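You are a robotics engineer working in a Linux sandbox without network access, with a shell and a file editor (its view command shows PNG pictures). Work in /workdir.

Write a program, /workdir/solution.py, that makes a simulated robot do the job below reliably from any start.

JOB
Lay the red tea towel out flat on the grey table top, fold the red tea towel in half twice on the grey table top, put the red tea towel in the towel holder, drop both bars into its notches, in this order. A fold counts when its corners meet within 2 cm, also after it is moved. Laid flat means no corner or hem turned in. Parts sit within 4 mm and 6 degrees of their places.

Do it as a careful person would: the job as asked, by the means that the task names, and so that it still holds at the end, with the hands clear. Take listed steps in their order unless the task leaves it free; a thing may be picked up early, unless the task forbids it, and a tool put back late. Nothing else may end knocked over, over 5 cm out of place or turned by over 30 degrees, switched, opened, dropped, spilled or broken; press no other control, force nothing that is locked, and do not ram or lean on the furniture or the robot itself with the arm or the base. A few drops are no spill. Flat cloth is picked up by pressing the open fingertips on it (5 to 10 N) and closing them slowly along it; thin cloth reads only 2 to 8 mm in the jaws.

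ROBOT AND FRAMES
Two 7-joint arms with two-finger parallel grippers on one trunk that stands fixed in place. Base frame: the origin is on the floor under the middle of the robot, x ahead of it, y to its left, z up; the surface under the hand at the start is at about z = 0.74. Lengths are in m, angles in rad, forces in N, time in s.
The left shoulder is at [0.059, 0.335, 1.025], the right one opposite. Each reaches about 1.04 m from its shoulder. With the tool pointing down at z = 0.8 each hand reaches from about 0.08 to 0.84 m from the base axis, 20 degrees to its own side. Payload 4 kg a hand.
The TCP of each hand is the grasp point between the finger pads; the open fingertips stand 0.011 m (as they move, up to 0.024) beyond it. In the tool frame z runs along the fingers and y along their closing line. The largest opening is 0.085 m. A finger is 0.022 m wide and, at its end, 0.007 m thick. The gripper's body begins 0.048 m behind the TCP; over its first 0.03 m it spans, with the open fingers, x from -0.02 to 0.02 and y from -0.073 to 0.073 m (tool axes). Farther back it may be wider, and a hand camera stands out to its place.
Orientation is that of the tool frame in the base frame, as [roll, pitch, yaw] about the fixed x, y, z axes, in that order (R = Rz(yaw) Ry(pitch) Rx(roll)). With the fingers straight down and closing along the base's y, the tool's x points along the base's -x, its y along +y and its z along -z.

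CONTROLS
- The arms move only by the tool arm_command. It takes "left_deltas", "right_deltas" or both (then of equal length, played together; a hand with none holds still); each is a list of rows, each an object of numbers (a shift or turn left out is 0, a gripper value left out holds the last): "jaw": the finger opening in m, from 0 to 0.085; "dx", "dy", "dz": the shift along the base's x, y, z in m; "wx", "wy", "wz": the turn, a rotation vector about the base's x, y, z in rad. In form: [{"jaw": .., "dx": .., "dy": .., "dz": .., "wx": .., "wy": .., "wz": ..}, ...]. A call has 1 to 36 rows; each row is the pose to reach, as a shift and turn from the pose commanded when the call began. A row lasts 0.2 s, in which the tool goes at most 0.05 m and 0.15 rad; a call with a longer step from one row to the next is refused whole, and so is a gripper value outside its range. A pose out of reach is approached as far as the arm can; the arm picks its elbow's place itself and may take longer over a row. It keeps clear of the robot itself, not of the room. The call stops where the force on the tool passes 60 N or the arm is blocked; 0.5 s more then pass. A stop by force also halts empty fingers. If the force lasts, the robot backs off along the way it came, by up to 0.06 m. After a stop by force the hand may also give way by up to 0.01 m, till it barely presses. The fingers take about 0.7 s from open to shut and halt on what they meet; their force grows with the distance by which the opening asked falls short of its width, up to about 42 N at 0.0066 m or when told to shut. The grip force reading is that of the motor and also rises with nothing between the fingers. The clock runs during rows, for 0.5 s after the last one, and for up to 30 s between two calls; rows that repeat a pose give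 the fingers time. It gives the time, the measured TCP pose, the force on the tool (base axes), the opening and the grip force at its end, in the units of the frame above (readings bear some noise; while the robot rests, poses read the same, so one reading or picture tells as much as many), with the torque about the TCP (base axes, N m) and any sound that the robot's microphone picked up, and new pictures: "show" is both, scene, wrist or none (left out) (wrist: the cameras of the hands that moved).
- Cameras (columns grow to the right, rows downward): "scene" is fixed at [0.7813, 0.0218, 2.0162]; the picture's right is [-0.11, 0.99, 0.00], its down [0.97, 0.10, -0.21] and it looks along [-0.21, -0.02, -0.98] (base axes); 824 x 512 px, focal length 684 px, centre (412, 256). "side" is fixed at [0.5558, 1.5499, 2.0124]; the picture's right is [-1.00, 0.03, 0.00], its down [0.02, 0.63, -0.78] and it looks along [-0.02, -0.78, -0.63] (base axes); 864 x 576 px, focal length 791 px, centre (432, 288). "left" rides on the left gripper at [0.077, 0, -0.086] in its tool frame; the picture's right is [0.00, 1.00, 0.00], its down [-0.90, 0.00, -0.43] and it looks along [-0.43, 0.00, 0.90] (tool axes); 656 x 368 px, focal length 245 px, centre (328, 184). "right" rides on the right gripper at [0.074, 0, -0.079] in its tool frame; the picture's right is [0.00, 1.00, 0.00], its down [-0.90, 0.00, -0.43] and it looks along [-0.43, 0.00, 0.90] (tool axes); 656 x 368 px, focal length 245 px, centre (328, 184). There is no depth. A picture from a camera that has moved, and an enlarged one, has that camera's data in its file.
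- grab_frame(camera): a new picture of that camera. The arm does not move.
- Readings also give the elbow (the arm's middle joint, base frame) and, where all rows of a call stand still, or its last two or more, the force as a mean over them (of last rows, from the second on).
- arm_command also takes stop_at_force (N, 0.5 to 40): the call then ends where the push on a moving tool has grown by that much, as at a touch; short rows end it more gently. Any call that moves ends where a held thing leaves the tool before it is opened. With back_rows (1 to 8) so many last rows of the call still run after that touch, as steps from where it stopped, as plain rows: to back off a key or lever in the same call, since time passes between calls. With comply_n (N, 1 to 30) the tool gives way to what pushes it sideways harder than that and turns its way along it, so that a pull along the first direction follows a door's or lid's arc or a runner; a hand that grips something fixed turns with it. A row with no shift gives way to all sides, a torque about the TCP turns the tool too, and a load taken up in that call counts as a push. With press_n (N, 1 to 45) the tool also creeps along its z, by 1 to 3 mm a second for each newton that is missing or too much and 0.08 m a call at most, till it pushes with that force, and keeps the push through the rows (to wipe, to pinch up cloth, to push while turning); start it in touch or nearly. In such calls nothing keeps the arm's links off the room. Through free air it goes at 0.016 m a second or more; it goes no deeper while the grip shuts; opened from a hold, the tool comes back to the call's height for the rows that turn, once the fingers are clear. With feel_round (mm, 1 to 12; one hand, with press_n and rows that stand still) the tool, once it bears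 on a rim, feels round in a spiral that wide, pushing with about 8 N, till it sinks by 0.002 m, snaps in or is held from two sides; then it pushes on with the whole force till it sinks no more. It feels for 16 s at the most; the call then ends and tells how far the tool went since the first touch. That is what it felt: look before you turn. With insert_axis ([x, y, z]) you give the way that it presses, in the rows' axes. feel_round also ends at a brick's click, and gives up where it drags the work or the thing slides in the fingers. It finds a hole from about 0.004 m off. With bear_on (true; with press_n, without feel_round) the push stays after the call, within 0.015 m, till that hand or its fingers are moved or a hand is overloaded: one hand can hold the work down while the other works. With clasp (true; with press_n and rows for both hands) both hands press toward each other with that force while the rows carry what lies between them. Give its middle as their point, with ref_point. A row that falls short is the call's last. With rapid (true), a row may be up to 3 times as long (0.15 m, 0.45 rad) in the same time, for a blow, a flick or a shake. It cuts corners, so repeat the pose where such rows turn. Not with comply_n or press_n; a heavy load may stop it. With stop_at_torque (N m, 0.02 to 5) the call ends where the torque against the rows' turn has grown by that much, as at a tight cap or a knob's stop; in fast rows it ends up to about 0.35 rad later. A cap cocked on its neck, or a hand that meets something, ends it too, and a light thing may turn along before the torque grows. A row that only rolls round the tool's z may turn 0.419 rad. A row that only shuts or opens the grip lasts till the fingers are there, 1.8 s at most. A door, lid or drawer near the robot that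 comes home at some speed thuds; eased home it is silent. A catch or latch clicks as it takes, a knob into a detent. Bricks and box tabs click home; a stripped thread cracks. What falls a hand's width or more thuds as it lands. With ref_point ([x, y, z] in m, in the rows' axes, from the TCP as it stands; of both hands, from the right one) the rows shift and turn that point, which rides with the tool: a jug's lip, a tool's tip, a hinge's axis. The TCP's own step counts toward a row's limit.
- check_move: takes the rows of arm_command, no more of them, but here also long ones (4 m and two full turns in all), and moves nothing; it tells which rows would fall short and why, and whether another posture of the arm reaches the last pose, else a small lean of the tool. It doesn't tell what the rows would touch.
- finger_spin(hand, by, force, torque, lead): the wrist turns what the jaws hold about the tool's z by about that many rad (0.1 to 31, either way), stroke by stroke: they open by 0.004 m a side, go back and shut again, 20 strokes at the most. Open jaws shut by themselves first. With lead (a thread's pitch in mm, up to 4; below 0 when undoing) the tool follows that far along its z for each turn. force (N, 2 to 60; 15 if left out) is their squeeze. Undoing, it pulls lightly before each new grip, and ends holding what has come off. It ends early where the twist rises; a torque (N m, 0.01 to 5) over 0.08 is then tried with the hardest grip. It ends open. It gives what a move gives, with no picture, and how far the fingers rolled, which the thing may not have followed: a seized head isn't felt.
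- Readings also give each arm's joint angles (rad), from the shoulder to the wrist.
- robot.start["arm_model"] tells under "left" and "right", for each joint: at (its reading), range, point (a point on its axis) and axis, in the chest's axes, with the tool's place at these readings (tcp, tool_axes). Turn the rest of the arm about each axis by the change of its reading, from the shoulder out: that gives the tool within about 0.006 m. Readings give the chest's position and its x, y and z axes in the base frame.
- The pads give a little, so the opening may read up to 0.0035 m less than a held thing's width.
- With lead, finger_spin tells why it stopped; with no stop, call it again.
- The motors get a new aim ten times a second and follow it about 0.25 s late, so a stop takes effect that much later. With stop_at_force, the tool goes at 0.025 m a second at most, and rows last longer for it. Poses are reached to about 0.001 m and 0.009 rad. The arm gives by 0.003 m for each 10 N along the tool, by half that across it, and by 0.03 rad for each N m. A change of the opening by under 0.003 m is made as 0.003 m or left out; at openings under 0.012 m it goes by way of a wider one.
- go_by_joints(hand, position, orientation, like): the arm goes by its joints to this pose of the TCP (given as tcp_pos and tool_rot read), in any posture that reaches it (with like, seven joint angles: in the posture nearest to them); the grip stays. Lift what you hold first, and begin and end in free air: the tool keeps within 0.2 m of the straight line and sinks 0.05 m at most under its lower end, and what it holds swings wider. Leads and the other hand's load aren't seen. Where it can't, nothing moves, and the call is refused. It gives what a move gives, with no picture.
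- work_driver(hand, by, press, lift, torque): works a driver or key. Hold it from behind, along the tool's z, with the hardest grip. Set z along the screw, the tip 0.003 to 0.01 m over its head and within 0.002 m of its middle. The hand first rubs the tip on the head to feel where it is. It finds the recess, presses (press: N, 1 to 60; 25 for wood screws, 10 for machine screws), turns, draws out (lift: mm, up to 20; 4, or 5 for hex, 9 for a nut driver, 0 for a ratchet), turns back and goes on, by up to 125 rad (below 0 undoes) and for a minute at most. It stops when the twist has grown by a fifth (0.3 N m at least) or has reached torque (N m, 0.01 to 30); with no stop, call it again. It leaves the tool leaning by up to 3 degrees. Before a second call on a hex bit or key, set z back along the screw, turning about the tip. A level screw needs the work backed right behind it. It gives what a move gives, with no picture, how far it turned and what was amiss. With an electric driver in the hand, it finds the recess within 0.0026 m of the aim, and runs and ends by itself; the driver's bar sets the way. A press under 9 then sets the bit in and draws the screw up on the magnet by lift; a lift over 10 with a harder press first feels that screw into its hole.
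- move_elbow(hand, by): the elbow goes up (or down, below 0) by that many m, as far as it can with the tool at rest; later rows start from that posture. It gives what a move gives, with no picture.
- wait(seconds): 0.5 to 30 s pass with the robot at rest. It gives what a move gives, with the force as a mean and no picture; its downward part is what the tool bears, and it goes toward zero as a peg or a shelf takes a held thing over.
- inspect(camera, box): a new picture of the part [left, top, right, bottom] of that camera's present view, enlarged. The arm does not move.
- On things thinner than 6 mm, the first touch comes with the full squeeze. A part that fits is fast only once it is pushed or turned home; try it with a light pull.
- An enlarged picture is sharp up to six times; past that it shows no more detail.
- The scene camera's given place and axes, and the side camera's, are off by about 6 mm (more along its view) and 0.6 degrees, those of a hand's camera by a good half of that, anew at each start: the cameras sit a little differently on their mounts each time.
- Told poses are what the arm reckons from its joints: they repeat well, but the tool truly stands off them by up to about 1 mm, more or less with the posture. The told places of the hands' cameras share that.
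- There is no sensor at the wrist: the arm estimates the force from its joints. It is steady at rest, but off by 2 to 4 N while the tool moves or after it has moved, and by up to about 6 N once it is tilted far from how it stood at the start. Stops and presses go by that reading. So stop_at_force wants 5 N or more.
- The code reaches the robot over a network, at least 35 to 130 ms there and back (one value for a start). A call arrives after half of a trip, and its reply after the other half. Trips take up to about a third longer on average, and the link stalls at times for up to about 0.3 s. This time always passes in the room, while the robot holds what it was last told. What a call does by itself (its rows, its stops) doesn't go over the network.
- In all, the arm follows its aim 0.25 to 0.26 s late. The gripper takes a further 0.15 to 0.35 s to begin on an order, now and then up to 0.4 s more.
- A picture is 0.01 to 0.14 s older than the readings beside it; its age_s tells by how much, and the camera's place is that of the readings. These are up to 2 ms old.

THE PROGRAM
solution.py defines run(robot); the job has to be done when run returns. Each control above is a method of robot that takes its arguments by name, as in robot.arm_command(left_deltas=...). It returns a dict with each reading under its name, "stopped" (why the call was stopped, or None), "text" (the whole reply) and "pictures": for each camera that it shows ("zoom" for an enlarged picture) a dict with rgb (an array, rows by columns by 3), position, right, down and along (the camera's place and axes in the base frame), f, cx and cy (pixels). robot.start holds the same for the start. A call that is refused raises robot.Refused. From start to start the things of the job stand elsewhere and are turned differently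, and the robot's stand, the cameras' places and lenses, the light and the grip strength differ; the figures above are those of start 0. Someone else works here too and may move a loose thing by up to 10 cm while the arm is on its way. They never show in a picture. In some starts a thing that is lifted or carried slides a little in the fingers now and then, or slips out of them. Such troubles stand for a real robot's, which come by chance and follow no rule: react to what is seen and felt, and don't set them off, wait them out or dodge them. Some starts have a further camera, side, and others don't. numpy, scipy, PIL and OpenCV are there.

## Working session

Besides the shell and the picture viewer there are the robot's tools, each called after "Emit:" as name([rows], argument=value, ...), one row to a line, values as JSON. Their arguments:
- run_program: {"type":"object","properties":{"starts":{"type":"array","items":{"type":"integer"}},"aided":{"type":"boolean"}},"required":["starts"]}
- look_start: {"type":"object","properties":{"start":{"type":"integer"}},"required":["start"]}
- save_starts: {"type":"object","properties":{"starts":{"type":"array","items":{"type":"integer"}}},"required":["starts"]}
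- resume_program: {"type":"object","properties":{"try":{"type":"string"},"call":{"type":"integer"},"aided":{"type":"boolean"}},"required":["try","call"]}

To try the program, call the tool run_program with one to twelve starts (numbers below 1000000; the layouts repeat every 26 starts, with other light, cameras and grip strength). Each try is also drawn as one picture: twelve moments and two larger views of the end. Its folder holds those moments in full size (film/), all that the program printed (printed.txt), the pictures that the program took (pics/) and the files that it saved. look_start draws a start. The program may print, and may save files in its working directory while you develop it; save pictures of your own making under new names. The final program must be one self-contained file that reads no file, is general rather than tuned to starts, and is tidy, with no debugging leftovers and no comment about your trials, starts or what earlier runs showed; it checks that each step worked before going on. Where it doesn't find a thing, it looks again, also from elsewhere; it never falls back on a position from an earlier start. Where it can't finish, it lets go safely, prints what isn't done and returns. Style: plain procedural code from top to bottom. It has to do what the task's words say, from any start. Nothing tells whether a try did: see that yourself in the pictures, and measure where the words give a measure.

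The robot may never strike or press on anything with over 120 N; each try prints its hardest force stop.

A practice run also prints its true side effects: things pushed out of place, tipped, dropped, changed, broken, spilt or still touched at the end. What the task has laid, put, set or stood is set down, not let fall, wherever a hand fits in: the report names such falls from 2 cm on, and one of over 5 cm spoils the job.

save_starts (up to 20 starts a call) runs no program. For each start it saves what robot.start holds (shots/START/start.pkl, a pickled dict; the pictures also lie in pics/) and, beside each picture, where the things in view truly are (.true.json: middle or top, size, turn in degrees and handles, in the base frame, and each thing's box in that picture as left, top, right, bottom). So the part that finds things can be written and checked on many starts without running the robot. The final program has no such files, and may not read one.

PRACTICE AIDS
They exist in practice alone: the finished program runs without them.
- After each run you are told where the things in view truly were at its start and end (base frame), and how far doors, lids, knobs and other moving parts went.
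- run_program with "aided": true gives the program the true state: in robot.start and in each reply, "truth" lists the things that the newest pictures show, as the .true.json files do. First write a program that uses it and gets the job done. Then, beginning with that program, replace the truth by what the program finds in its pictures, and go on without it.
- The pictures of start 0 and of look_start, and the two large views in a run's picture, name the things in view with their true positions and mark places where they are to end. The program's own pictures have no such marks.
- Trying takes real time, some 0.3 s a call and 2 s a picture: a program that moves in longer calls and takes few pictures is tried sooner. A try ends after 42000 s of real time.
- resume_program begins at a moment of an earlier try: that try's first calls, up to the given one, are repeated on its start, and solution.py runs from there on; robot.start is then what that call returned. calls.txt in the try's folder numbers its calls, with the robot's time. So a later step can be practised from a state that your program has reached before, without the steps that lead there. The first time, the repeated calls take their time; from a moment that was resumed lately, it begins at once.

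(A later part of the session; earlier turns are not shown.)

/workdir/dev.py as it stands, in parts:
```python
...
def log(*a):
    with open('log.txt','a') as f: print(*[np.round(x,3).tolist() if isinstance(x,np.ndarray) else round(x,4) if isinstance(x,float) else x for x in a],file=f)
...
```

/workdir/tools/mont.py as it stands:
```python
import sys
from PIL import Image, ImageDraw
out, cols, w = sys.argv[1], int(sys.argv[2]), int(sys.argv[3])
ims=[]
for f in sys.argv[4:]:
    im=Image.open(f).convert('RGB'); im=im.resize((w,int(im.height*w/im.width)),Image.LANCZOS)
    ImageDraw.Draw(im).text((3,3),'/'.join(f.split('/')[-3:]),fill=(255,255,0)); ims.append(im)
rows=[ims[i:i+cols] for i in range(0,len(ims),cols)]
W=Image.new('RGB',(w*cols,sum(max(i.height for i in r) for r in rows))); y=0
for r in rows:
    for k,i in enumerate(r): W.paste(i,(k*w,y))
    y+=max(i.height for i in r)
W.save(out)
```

```bash
cd /workdir
cut -c1-190 runs/005_start11/log.txt; for s in 3 5 7 9 18; do echo == $s; grep -v '^       \[\[' runs/005_start$s/log.txt | grep 'shut\|span\|off\|taut\|diag' | cut -c1-200; done
python3 tools/mont.py /tmp/m.png 6 320 $(for t in Pshut hang C Cshut diag peaks; do ls runs/005_start{3,5,7,9,11,18}/v*_$t.jpg -U; done)
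```

```text
[start] t=0.0 real=0 l:[0.454, -0.074, 1.074] y0 w=0.0852 F=[0.0, 0.0, 0.0] r:[0.474, -0.527, 1.052] y0 w=0.0852 F=[0.0, 0.0, 0.1]
       [[0.526, -0.025, 0.742], [0.468, -0.141, 0.744], [0.629, -0.243, 0.741], [0.663, 0.013, 0.741]] 0.2 0.829 
[survey] t=5.2 real=8 l:[0.5, 0.227, 1.04] y180 w=0.0604 F=[-0.1, -2.2, 1.9] r:[0.561, -0.104, 1.04] y180 w=0.0604 F=[-0.4, -1.5, 0.3]
       [[0.526, -0.025, 0.742], [0.468, -0.141, 0.744], [0.629, -0.243, 0.741], [0.663, 0.013, 0.741]] 0.2 0.829 
[P shut] t=12.7 real=50 l:[0.5, 0.226, 1.04] y180 w=0.0604 F=[0.1, -0.9, 1.0] r:[0.465, -0.136, 0.747] y136 w=0.0084 F=[2.0, -1.3, 8.5]
       [[0.526, -0.025, 0.749], [0.462, -0.139, 0.745], [0.631, -0.244, 0.741], [0.663, 0.013, 0.741]] 0.21 0.822 
[hang] t=17.1 real=86 l:[0.5, 0.259, 0.99] y180 w=0.0604 F=[0.0, -2.2, 0.2] r:[0.617, -0.001, 1.377] y211 w=0.0032 F=[-0.1, 0.5, -1.5]
       [[0.593, -0.064, 1.153], [0.62, 0.0, 1.377], [0.576, -0.08, 1.077], [0.646, 0.072, 0.912]] 0.1 1.4 
[strip] t=20.2 real=112 l:[0.573, -0.121, 1.01] y180 w=0.0604 F=[0.6, -1.2, 0.3] r:[0.58, -0.41, 1.069] y180 w=0.0032 F=[0.6, -1.3, 0.5]
       [[0.631, -0.475, 0.818], [0.582, -0.411, 1.066], [0.676, -0.457, 0.746], [0.601, -0.175, 0.744]] 0.2 1.088 
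[C shut] t=32.1 real=213 l:[0.587, -0.175, 0.742] y125 w=0.0036 F=[-2.0, -1.8, 6.5] r:[0.58, -0.411, 1.069] y180 w=0.0032 F=[1.0, -2.1, 0.0]
       [[0.624, -0.483, 0.816], [0.581, -0.412, 1.066], [0.676, -0.457, 0.745], [0.595, -0.184, 0.761]] 0.19 1.088 
[diag up] t=35.6 real=245 l:[0.47, 0.08, 1.064] y180 w=0.0032 F=[-0.5, -2.0, 0.7] r:[0.47, -0.361, 1.07] y180 w=0.0032 F=[0.6, -1.5, 0.9]
       [[0.472, -0.304, 0.806], [0.472, -0.362, 1.067], [0.528, -0.09, 0.859], [0.482, 0.081, 1.083]] 0.21 1.09 
   off left 0.125 stopped in row 7 (left hand): the force on the tool changed by as much as was asked; the commanded pose now lies on the row's line, as far along as the tool got []
span 0.4916 True
[taut] t=38.9 real=275 l:[0.47, 0.134, 1.064] y180 w=0.0036 F=[-1.6, -5.3, -0.1] r:[0.47, -0.357, 1.07] y180 w=0.0032 F=[0.5, 1.8, 0.2]
       [[0.475, -0.27, 0.813], [0.472, -0.358, 1.067], [0.524, -0.07, 0.887], [0.483, 0.135, 1.081]] 0.23 1.089 
[two peak] t=41.7 real=305 l:[0.719, 0.099, 0.771] y180 w=0.0032 F=[-0.7, -3.5, 1.7] r:[0.72, -0.382, 0.77] y180 w=0.0032 F=[-0.5, 1.1, 1.4]
       [[0.485, -0.296, 0.741], [0.722, -0.383, 0.767], [0.593, -0.099, 0.741], [0.733, 0.099, 0.788]] 0.46 0.79 
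[let go P] t=46.5 real=342 l:[0.719, 0.1, 0.77] y180 w=0.0032 F=[-1.3, -1.7, 1.0] r:[0.573, -0.192, 1.069] y180 w=0.06 F=[0.3, -1.3, 0.6]
       [[0.485, -0.287, 0.741], [0.731, -0.41, 0.741], [0.595, -0.092, 0.741], [0.733, 0.1, 0.787]] 0.49 0.792 
B [0.485, -0.287] {'point': array([ 0.48696543, -0.28794141]), 'edges': (array([ 0.84265516, -0.53845359]), array([0.50213595, 0.86478869])), 'angle': 1.613330278634773, 'rough': 0.001168755
[B shut] t=59.7 real=440 l:[0.719, 0.1, 0.77] y180 w=0.0032 F=[-1.4, -0.9, 1.0] r:[0.507, -0.276, 0.742] y240 w=0.004 F=[0.3, -0.9, 6.6]
       [[0.497, -0.29, 0.742], [0.731, -0.41, 0.741], [0.595, -0.091, 0.741], [0.733, 0.1, 0.787]] 0.49 0.791 
[edge up] t=63.4 real=464 l:[0.42, 0.069, 1.1] y180 w=0.0032 F=[-0.2, -1.0, -0.2] r:[0.418, -0.352, 1.096] y270 w=0.0028 F=[0.0, -0.7, -0.1]
       [[0.418, -0.369, 1.097], [0.426, -0.357, 0.77], [0.495, 0.111, 0.835], [0.434, 0.07, 1.117]] 0.15 1.117 
   off left 0.0575 stopped in row 8 (left hand): the force on the tool changed by as much as was asked; the commanded pose now lies on the row's line, as far along as the tool got []
span 0.4791 True
[taut] t=67.0 real=486 l:[0.421, 0.131, 1.1] y180 w=0.0032 F=[0.3, -0.5, 0.0] r:[0.418, -0.348, 1.096] y270 w=0.0028 F=[0.4, 0.7, -0.2]
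       [[0.418, -0.355, 1.096], [0.409, -0.308, 0.772], [0.512, 0.145, 0.847], [0.435, 0.131, 1.117]] 0.09 1.117 
[laid] t=71.3 real=512 l:[0.75, 0.095, 0.751] y180 w=0.0032 F=[-2.5, -3.0, 1.3] r:[0.75, -0.378, 0.751] y270 w=0.0028 F=[0.7, -1.3, -0.4]
       [[0.749, -0.385, 0.751], [0.433, -0.331, 0.741], [0.527, 0.155, 0.741], [0.763, 0.096, 0.768]] 0.82 0.768 
[let go] t=74.4 real=528 l:[0.789, 0.095, 0.839] y180 w=0.0304 F=[0.7, -1.5, 1.1] r:[0.789, -0.376, 0.84] y270 w=0.03 F=[-0.2, -0.7, 0.2]
       [[0.752, -0.384, 0.75], [0.433, -0.329, 0.741], [0.533, 0.156, 0.741], [0.779, 0.104, 0.746]] 0.83 0.766 
[end] t=78.1 real=533 l:[0.574, 0.029, 1.07] y180 w=0.0304 F=[-1.5, -1.6, 1.4] r:[0.574, -0.31, 1.069] y180 w=0.03 F=[0.1, -1.5, 0.7]
       [[0.752, -0.384, 0.75], [0.433, -0.329, 0.741], [0.533, 0.156, 0.741], [0.779, 0.104, 0.746]] 0.83 0.766 
== 3
[P shut] t=17.5 real=94 l:[0.5, 0.005, 1.04] y180 w=0.0604 F=[-0.6, 1.6, 0.3] r:[0.535, -0.279, 0.748] y234 w=0.0048 F=[1.3, 0.8, 6.9]
   off left 0.0138 None []
[C shut] t=37.3 real=253 l:[0.677, -0.374, 0.749] y127 w=0.0 F=[-4.6, 1.2, 5.8] r:[0.579, -0.51, 1.07] y180 w=0.004 F=[0.8, 0.5, -0.3]
   off left 0.0128 None []
[diag up] t=41.4 real=285 l:[0.471, -0.018, 1.058] y180 w=0.0 F=[-0.1, -0.1, 0.3] r:[0.47, -0.462, 1.07] y180 w=0.004 F=[0.9, 0.6, 0.3]
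span 0.6202 False
[taut] t=49.0 real=340 l:[0.471, 0.158, 1.053] y180 w=0.0 F=[-0.7, 0.0, -1.9] r:[0.47, -0.462, 1.07] y180 w=0.004 F=[1.1, 0.5, 0.3]
[B shut] t=72.2 real=481 l:[0.72, 0.063, 0.771] y180 w=0.0 F=[-0.2, -0.3, -0.1] r:[0.468, -0.498, 0.743] y247 w=0.0 F=[-1.4, 0.4, 7.1]
span 0.5392 False
[taut] t=81.4 real=499 l:[0.421, 0.089, 1.099] y180 w=0.0 F=[-1.1, 0.4, -0.7] r:[0.419, -0.45, 1.096] y270 w=0.0 F=[-0.7, -1.0, 0.6]
== 5
[P shut] t=17.5 real=76 l:[0.636, 0.319, 0.742] y159 w=0.0036 F=[0.4, -1.3, 6.9] r:[0.5, -0.102, 1.04] y180 w=0.0605 F=[-0.5, -0.6, 0.5]
[C shut] t=32.2 real=182 l:[0.58, 0.479, 1.07] y180 w=0.0036 F=[0.1, 0.6, -0.5] r:[0.53, 0.177, 0.741] y219 w=0.0023 F=[-1.2, 0.2, 6.7]
[diag up] t=35.0 real=205 l:[0.47, 0.429, 1.07] y180 w=0.0036 F=[1.2, -0.7, 0.5] r:[0.469, -0.013, 1.064] y180 w=0.0023 F=[-1.0, 0.5, -0.3]
   off right 0.0735 stopped in row 12 (right hand): the force on the tool changed by as much as was asked; the commanded pose now lies on the row's line, as far along as the tool got []
span 0.5423 True
[taut] t=40.3 real=244 l:[0.471, 0.425, 1.069] y180 w=0.0036 F=[0.9, -4.1, -0.5] r:[0.468, -0.117, 1.063] y180 w=0.0023 F=[-1.4, 2.8, -0.6]
[B shut] t=60.1 real=395 l:[0.601, 0.272, 0.742] y101 w=0.0036 F=[0.5, 1.2, 7.6] r:[0.72, -0.058, 0.77] y180 w=0.0023 F=[-1.5, -0.3, 1.3]
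   off right 0.1169 stopped in row 3 (right hand): the force on the tool changed by as much as was asked; the commanded pose now lies on the row's line, as far along as the tool got []
span 0.4178 True
[taut] t=64.7 real=431 l:[0.416, 0.41, 1.097] y90 w=0.0036 F=[0.7, -7.1, 0.1] r:[0.414, -0.007, 1.102] y181 w=0.0023 F=[1.1, 6.5, 0.2]
== 7
[P shut] t=17.9 real=88 l:[0.331, -0.019, 0.744] y115 w=0.004 F=[1.2, 1.1, 7.2] r:[0.5, -0.338, 1.04] y180 w=0.0604 F=[-0.6, -1.8, -0.1]
[C shut] t=34.8 real=218 l:[0.58, 0.278, 1.07] y180 w=0.0036 F=[0.4, -0.6, -1.3] r:[0.522, 0.152, 0.743] y192 w=0.0036 F=[0.3, 1.5, 8.3]
[diag up] t=38.0 real=250 l:[0.469, 0.226, 1.07] y179 w=0.0048 F=[-0.6, -5.9, 0.4] r:[0.468, -0.21, 1.067] y180 w=0.0036 F=[1.9, 6.4, 2.4]
   off right 0.1597 stopped in row 4 (right hand): the force on the tool changed by as much as was asked; the commanded pose now lies on the row's line, as far along as the tool got []
span 0.4517 True
[taut] t=40.1 real=272 l:[0.468, 0.217, 1.071] y179 w=0.0028 F=[0.2, -7.2, -1.4] r:[0.468, -0.235, 1.067] y181 w=0.0036 F=[0.0, 7.5, 1.8]
== 9
[P shut] t=18.5 real=89 l:[0.5, 0.149, 1.04] y180 w=0.0605 F=[1.0, -2.3, 0.3] r:[0.493, -0.177, 0.748] y268 w=0.0068 F=[1.0, 0.4, 5.2]
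[C shut] t=33.4 real=207 l:[0.584, -0.266, 0.744] y206 w=0.0029 F=[0.1, 1.9, 8.8] r:[0.613, -0.411, 1.07] y180 w=0.0058 F=[1.0, 2.2, -0.8]
[diag up] t=36.4 real=234 l:[0.501, 0.079, 1.065] y180 w=0.0029 F=[0.0, -3.2, 0.9] r:[0.503, -0.358, 1.069] y180 w=0.0068 F=[-0.1, 4.3, -1.1]
   off left 0.1647 stopped in row 3 (left hand): the force on the tool changed by as much as was asked; the commanded pose now lies on the row's line, as far along as the tool got []
span 0.4489 True
[taut] t=38.2 real=251 l:[0.5, 0.097, 1.065] y180 w=0.0029 F=[0.8, -6.4, -0.6] r:[0.502, -0.352, 1.07] y180 w=0.0068 F=[1.0, 5.7, 0.4]
== 18
[P shut] t=17.5 real=71 l:[0.624, 0.103, 0.741] y146 w=0.002 F=[2.4, 0.0, 6.5] r:[0.5, -0.106, 1.04] y180 w=0.0605 F=[0.4, 1.0, 1.1]
[C shut] t=41.5 real=255 l:[0.663, 0.479, 1.07] y180 w=0.002 F=[0.4, -0.3, 0.9] r:[0.673, 0.139, 0.743] y186 w=0.0014 F=[-1.2, 1.2, 6.7]
   off right 0.3095 stopped in row 3 (right hand): the held thing left the tool; the commanded pose is now the measured one []
   off left 0.1214 stopped in row 3 (right hand): the held thing left the tool; the commanded pose is now the measured one []
[diag up] t=42.7 real=266 l:[0.664, 0.479, 1.069] y180 w=0.002 F=[1.9, 0.4, -0.3] r:[0.668, 0.125, 0.817] y186 w=0.0 F=[-1.3, 0.4, 0.3]
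   off right 0.0554 stopped in row 15 (right hand): the force on the tool changed by as much as was asked; the commanded pose now lies on the row's line, as far along as the tool got []
span 0.5646 True
[taut] t=49.1 real=317 l:[0.664, 0.479, 1.069] y180 w=0.002 F=[1.4, 0.8, 0.1] r:[0.67, 0.018, 0.743] y186 w=0.0 F=[-1.1, 0.9, 0.6]
```

View /tmp/m.png

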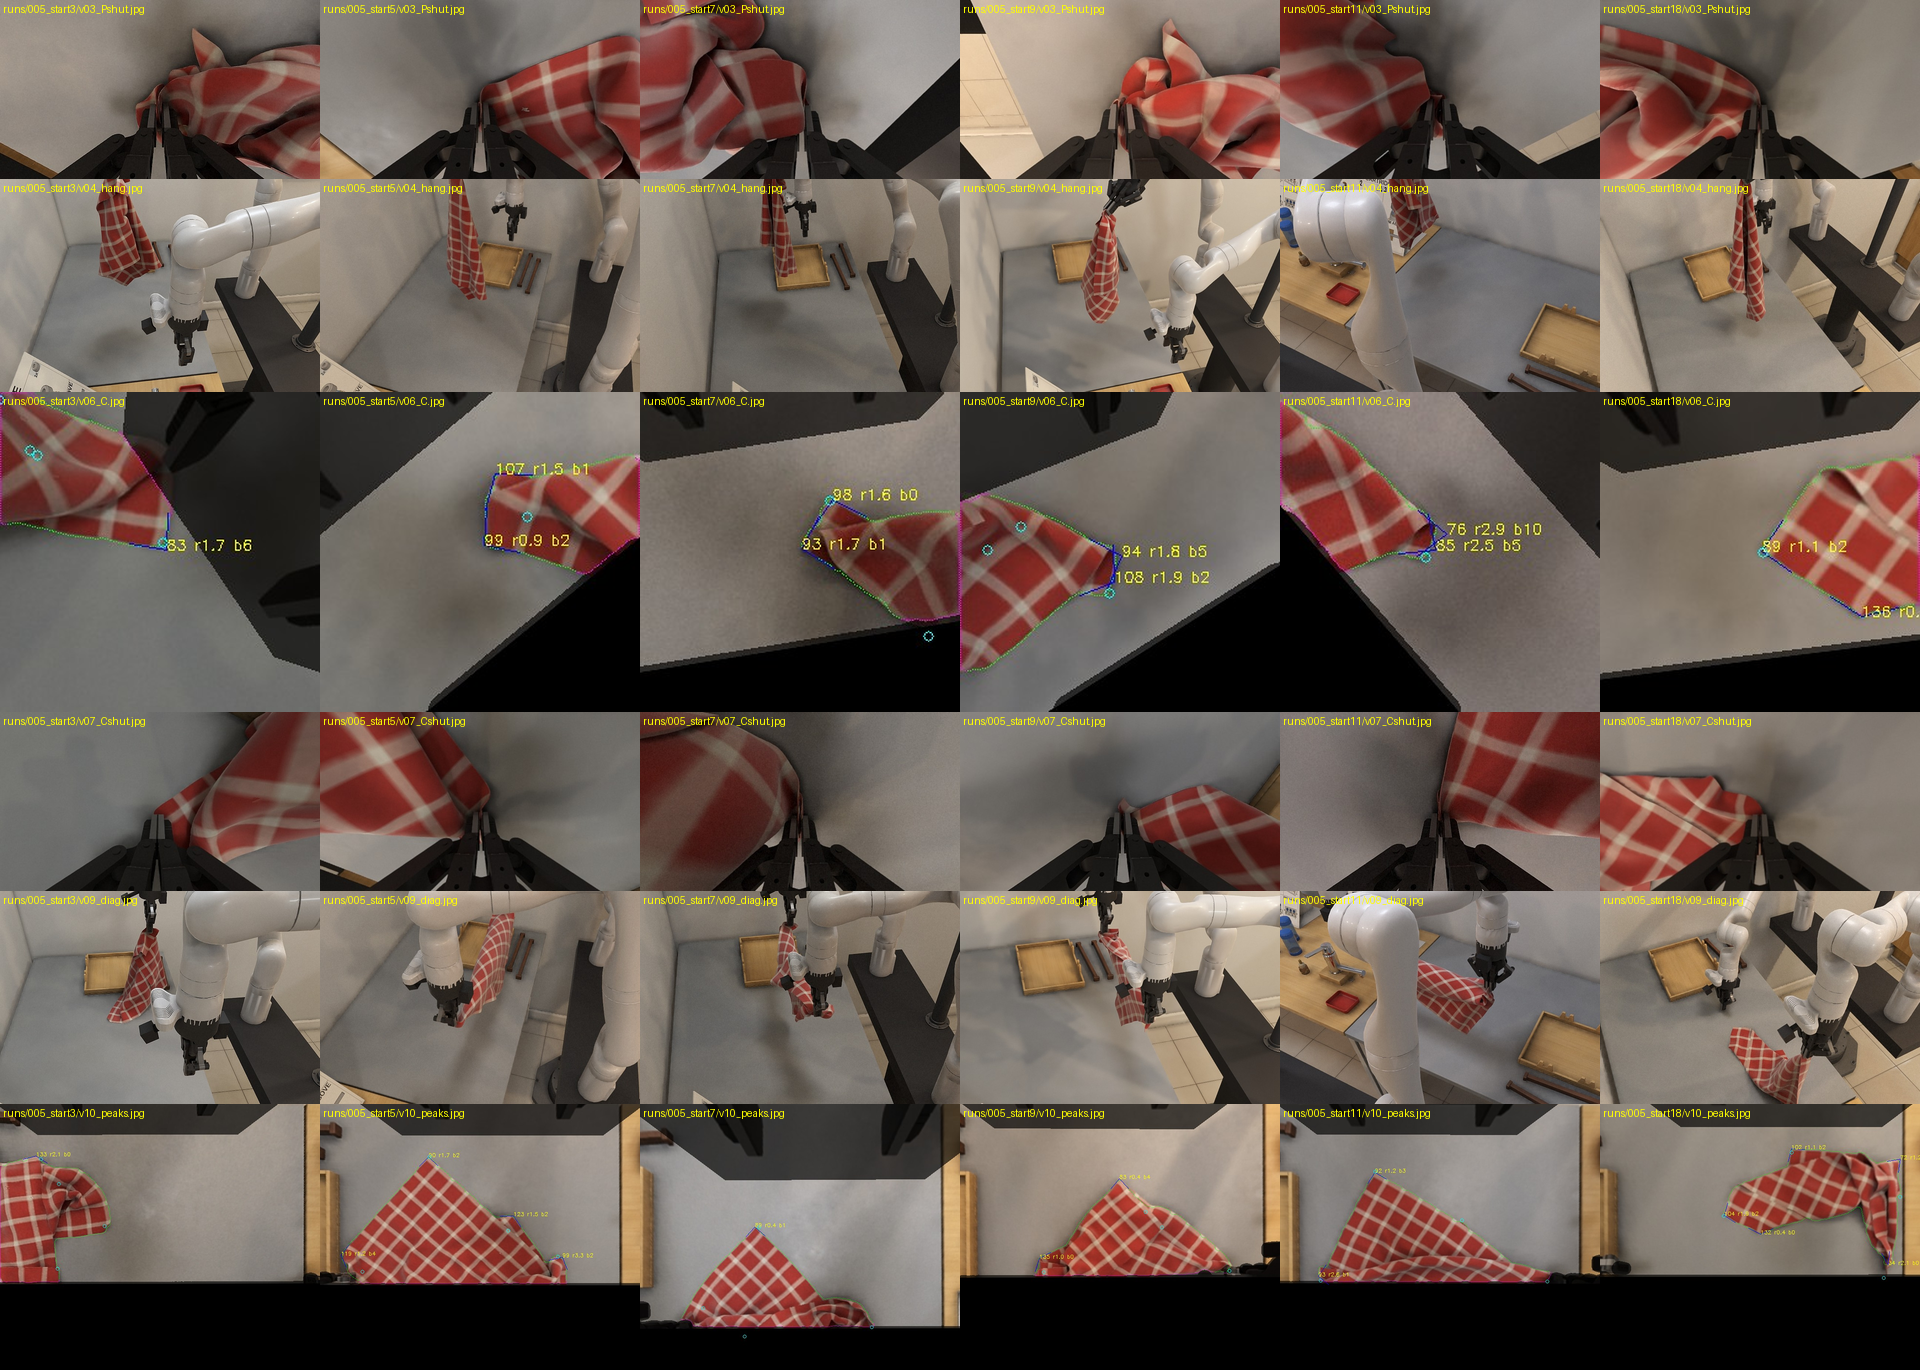

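```bash
cd /workdir; python3 tools/mont.py /tmp/m.png 3 560 runs/005_start11/v{11,12,13,14,15,16}_*.jpg runs/005_start5/v{10,12,13}_*.jpg; grep -A1 'hang\|strip\|two peak' runs/005_start{5,18}/log.txt | grep '\[\[' | cut -c1-170
```

```text
runs/005_start5/log.txt-       [[0.699, 0.087, 0.922], [0.63, 0.086, 0.823], [0.588, 0.07, 1.115], [0.614, 0.08, 1.381]] 0.11 1.399 
runs/005_start5/log.txt-       [[0.589, 0.386, 0.741], [0.513, 0.199, 0.741], [0.658, 0.529, 0.79], [0.58, 0.48, 1.081]] 0.19 1.101 
runs/005_start5/log.txt-       [[0.456, 0.123, 0.741], [0.71, -0.046, 0.751], [0.626, 0.296, 0.741], [0.721, 0.476, 0.78]] 0.52 0.801 
runs/005_start18/log.txt-       [[0.709, 0.082, 0.778], [0.713, 0.029, 0.915], [0.705, 0.081, 1.394], [0.695, 0.04, 1.045]] 0.09 1.394 
runs/005_start18/log.txt-       [[0.672, 0.124, 0.744], [0.557, 0.275, 0.741], [0.677, 0.48, 1.08], [0.658, 0.525, 0.741]] 0.25 1.08 
runs/005_start18/log.txt-       [[0.685, 0.127, 0.742], [0.542, 0.28, 0.741], [0.816, 0.487, 0.784], [0.642, 0.524, 0.741]] 0.31 0.792 
```

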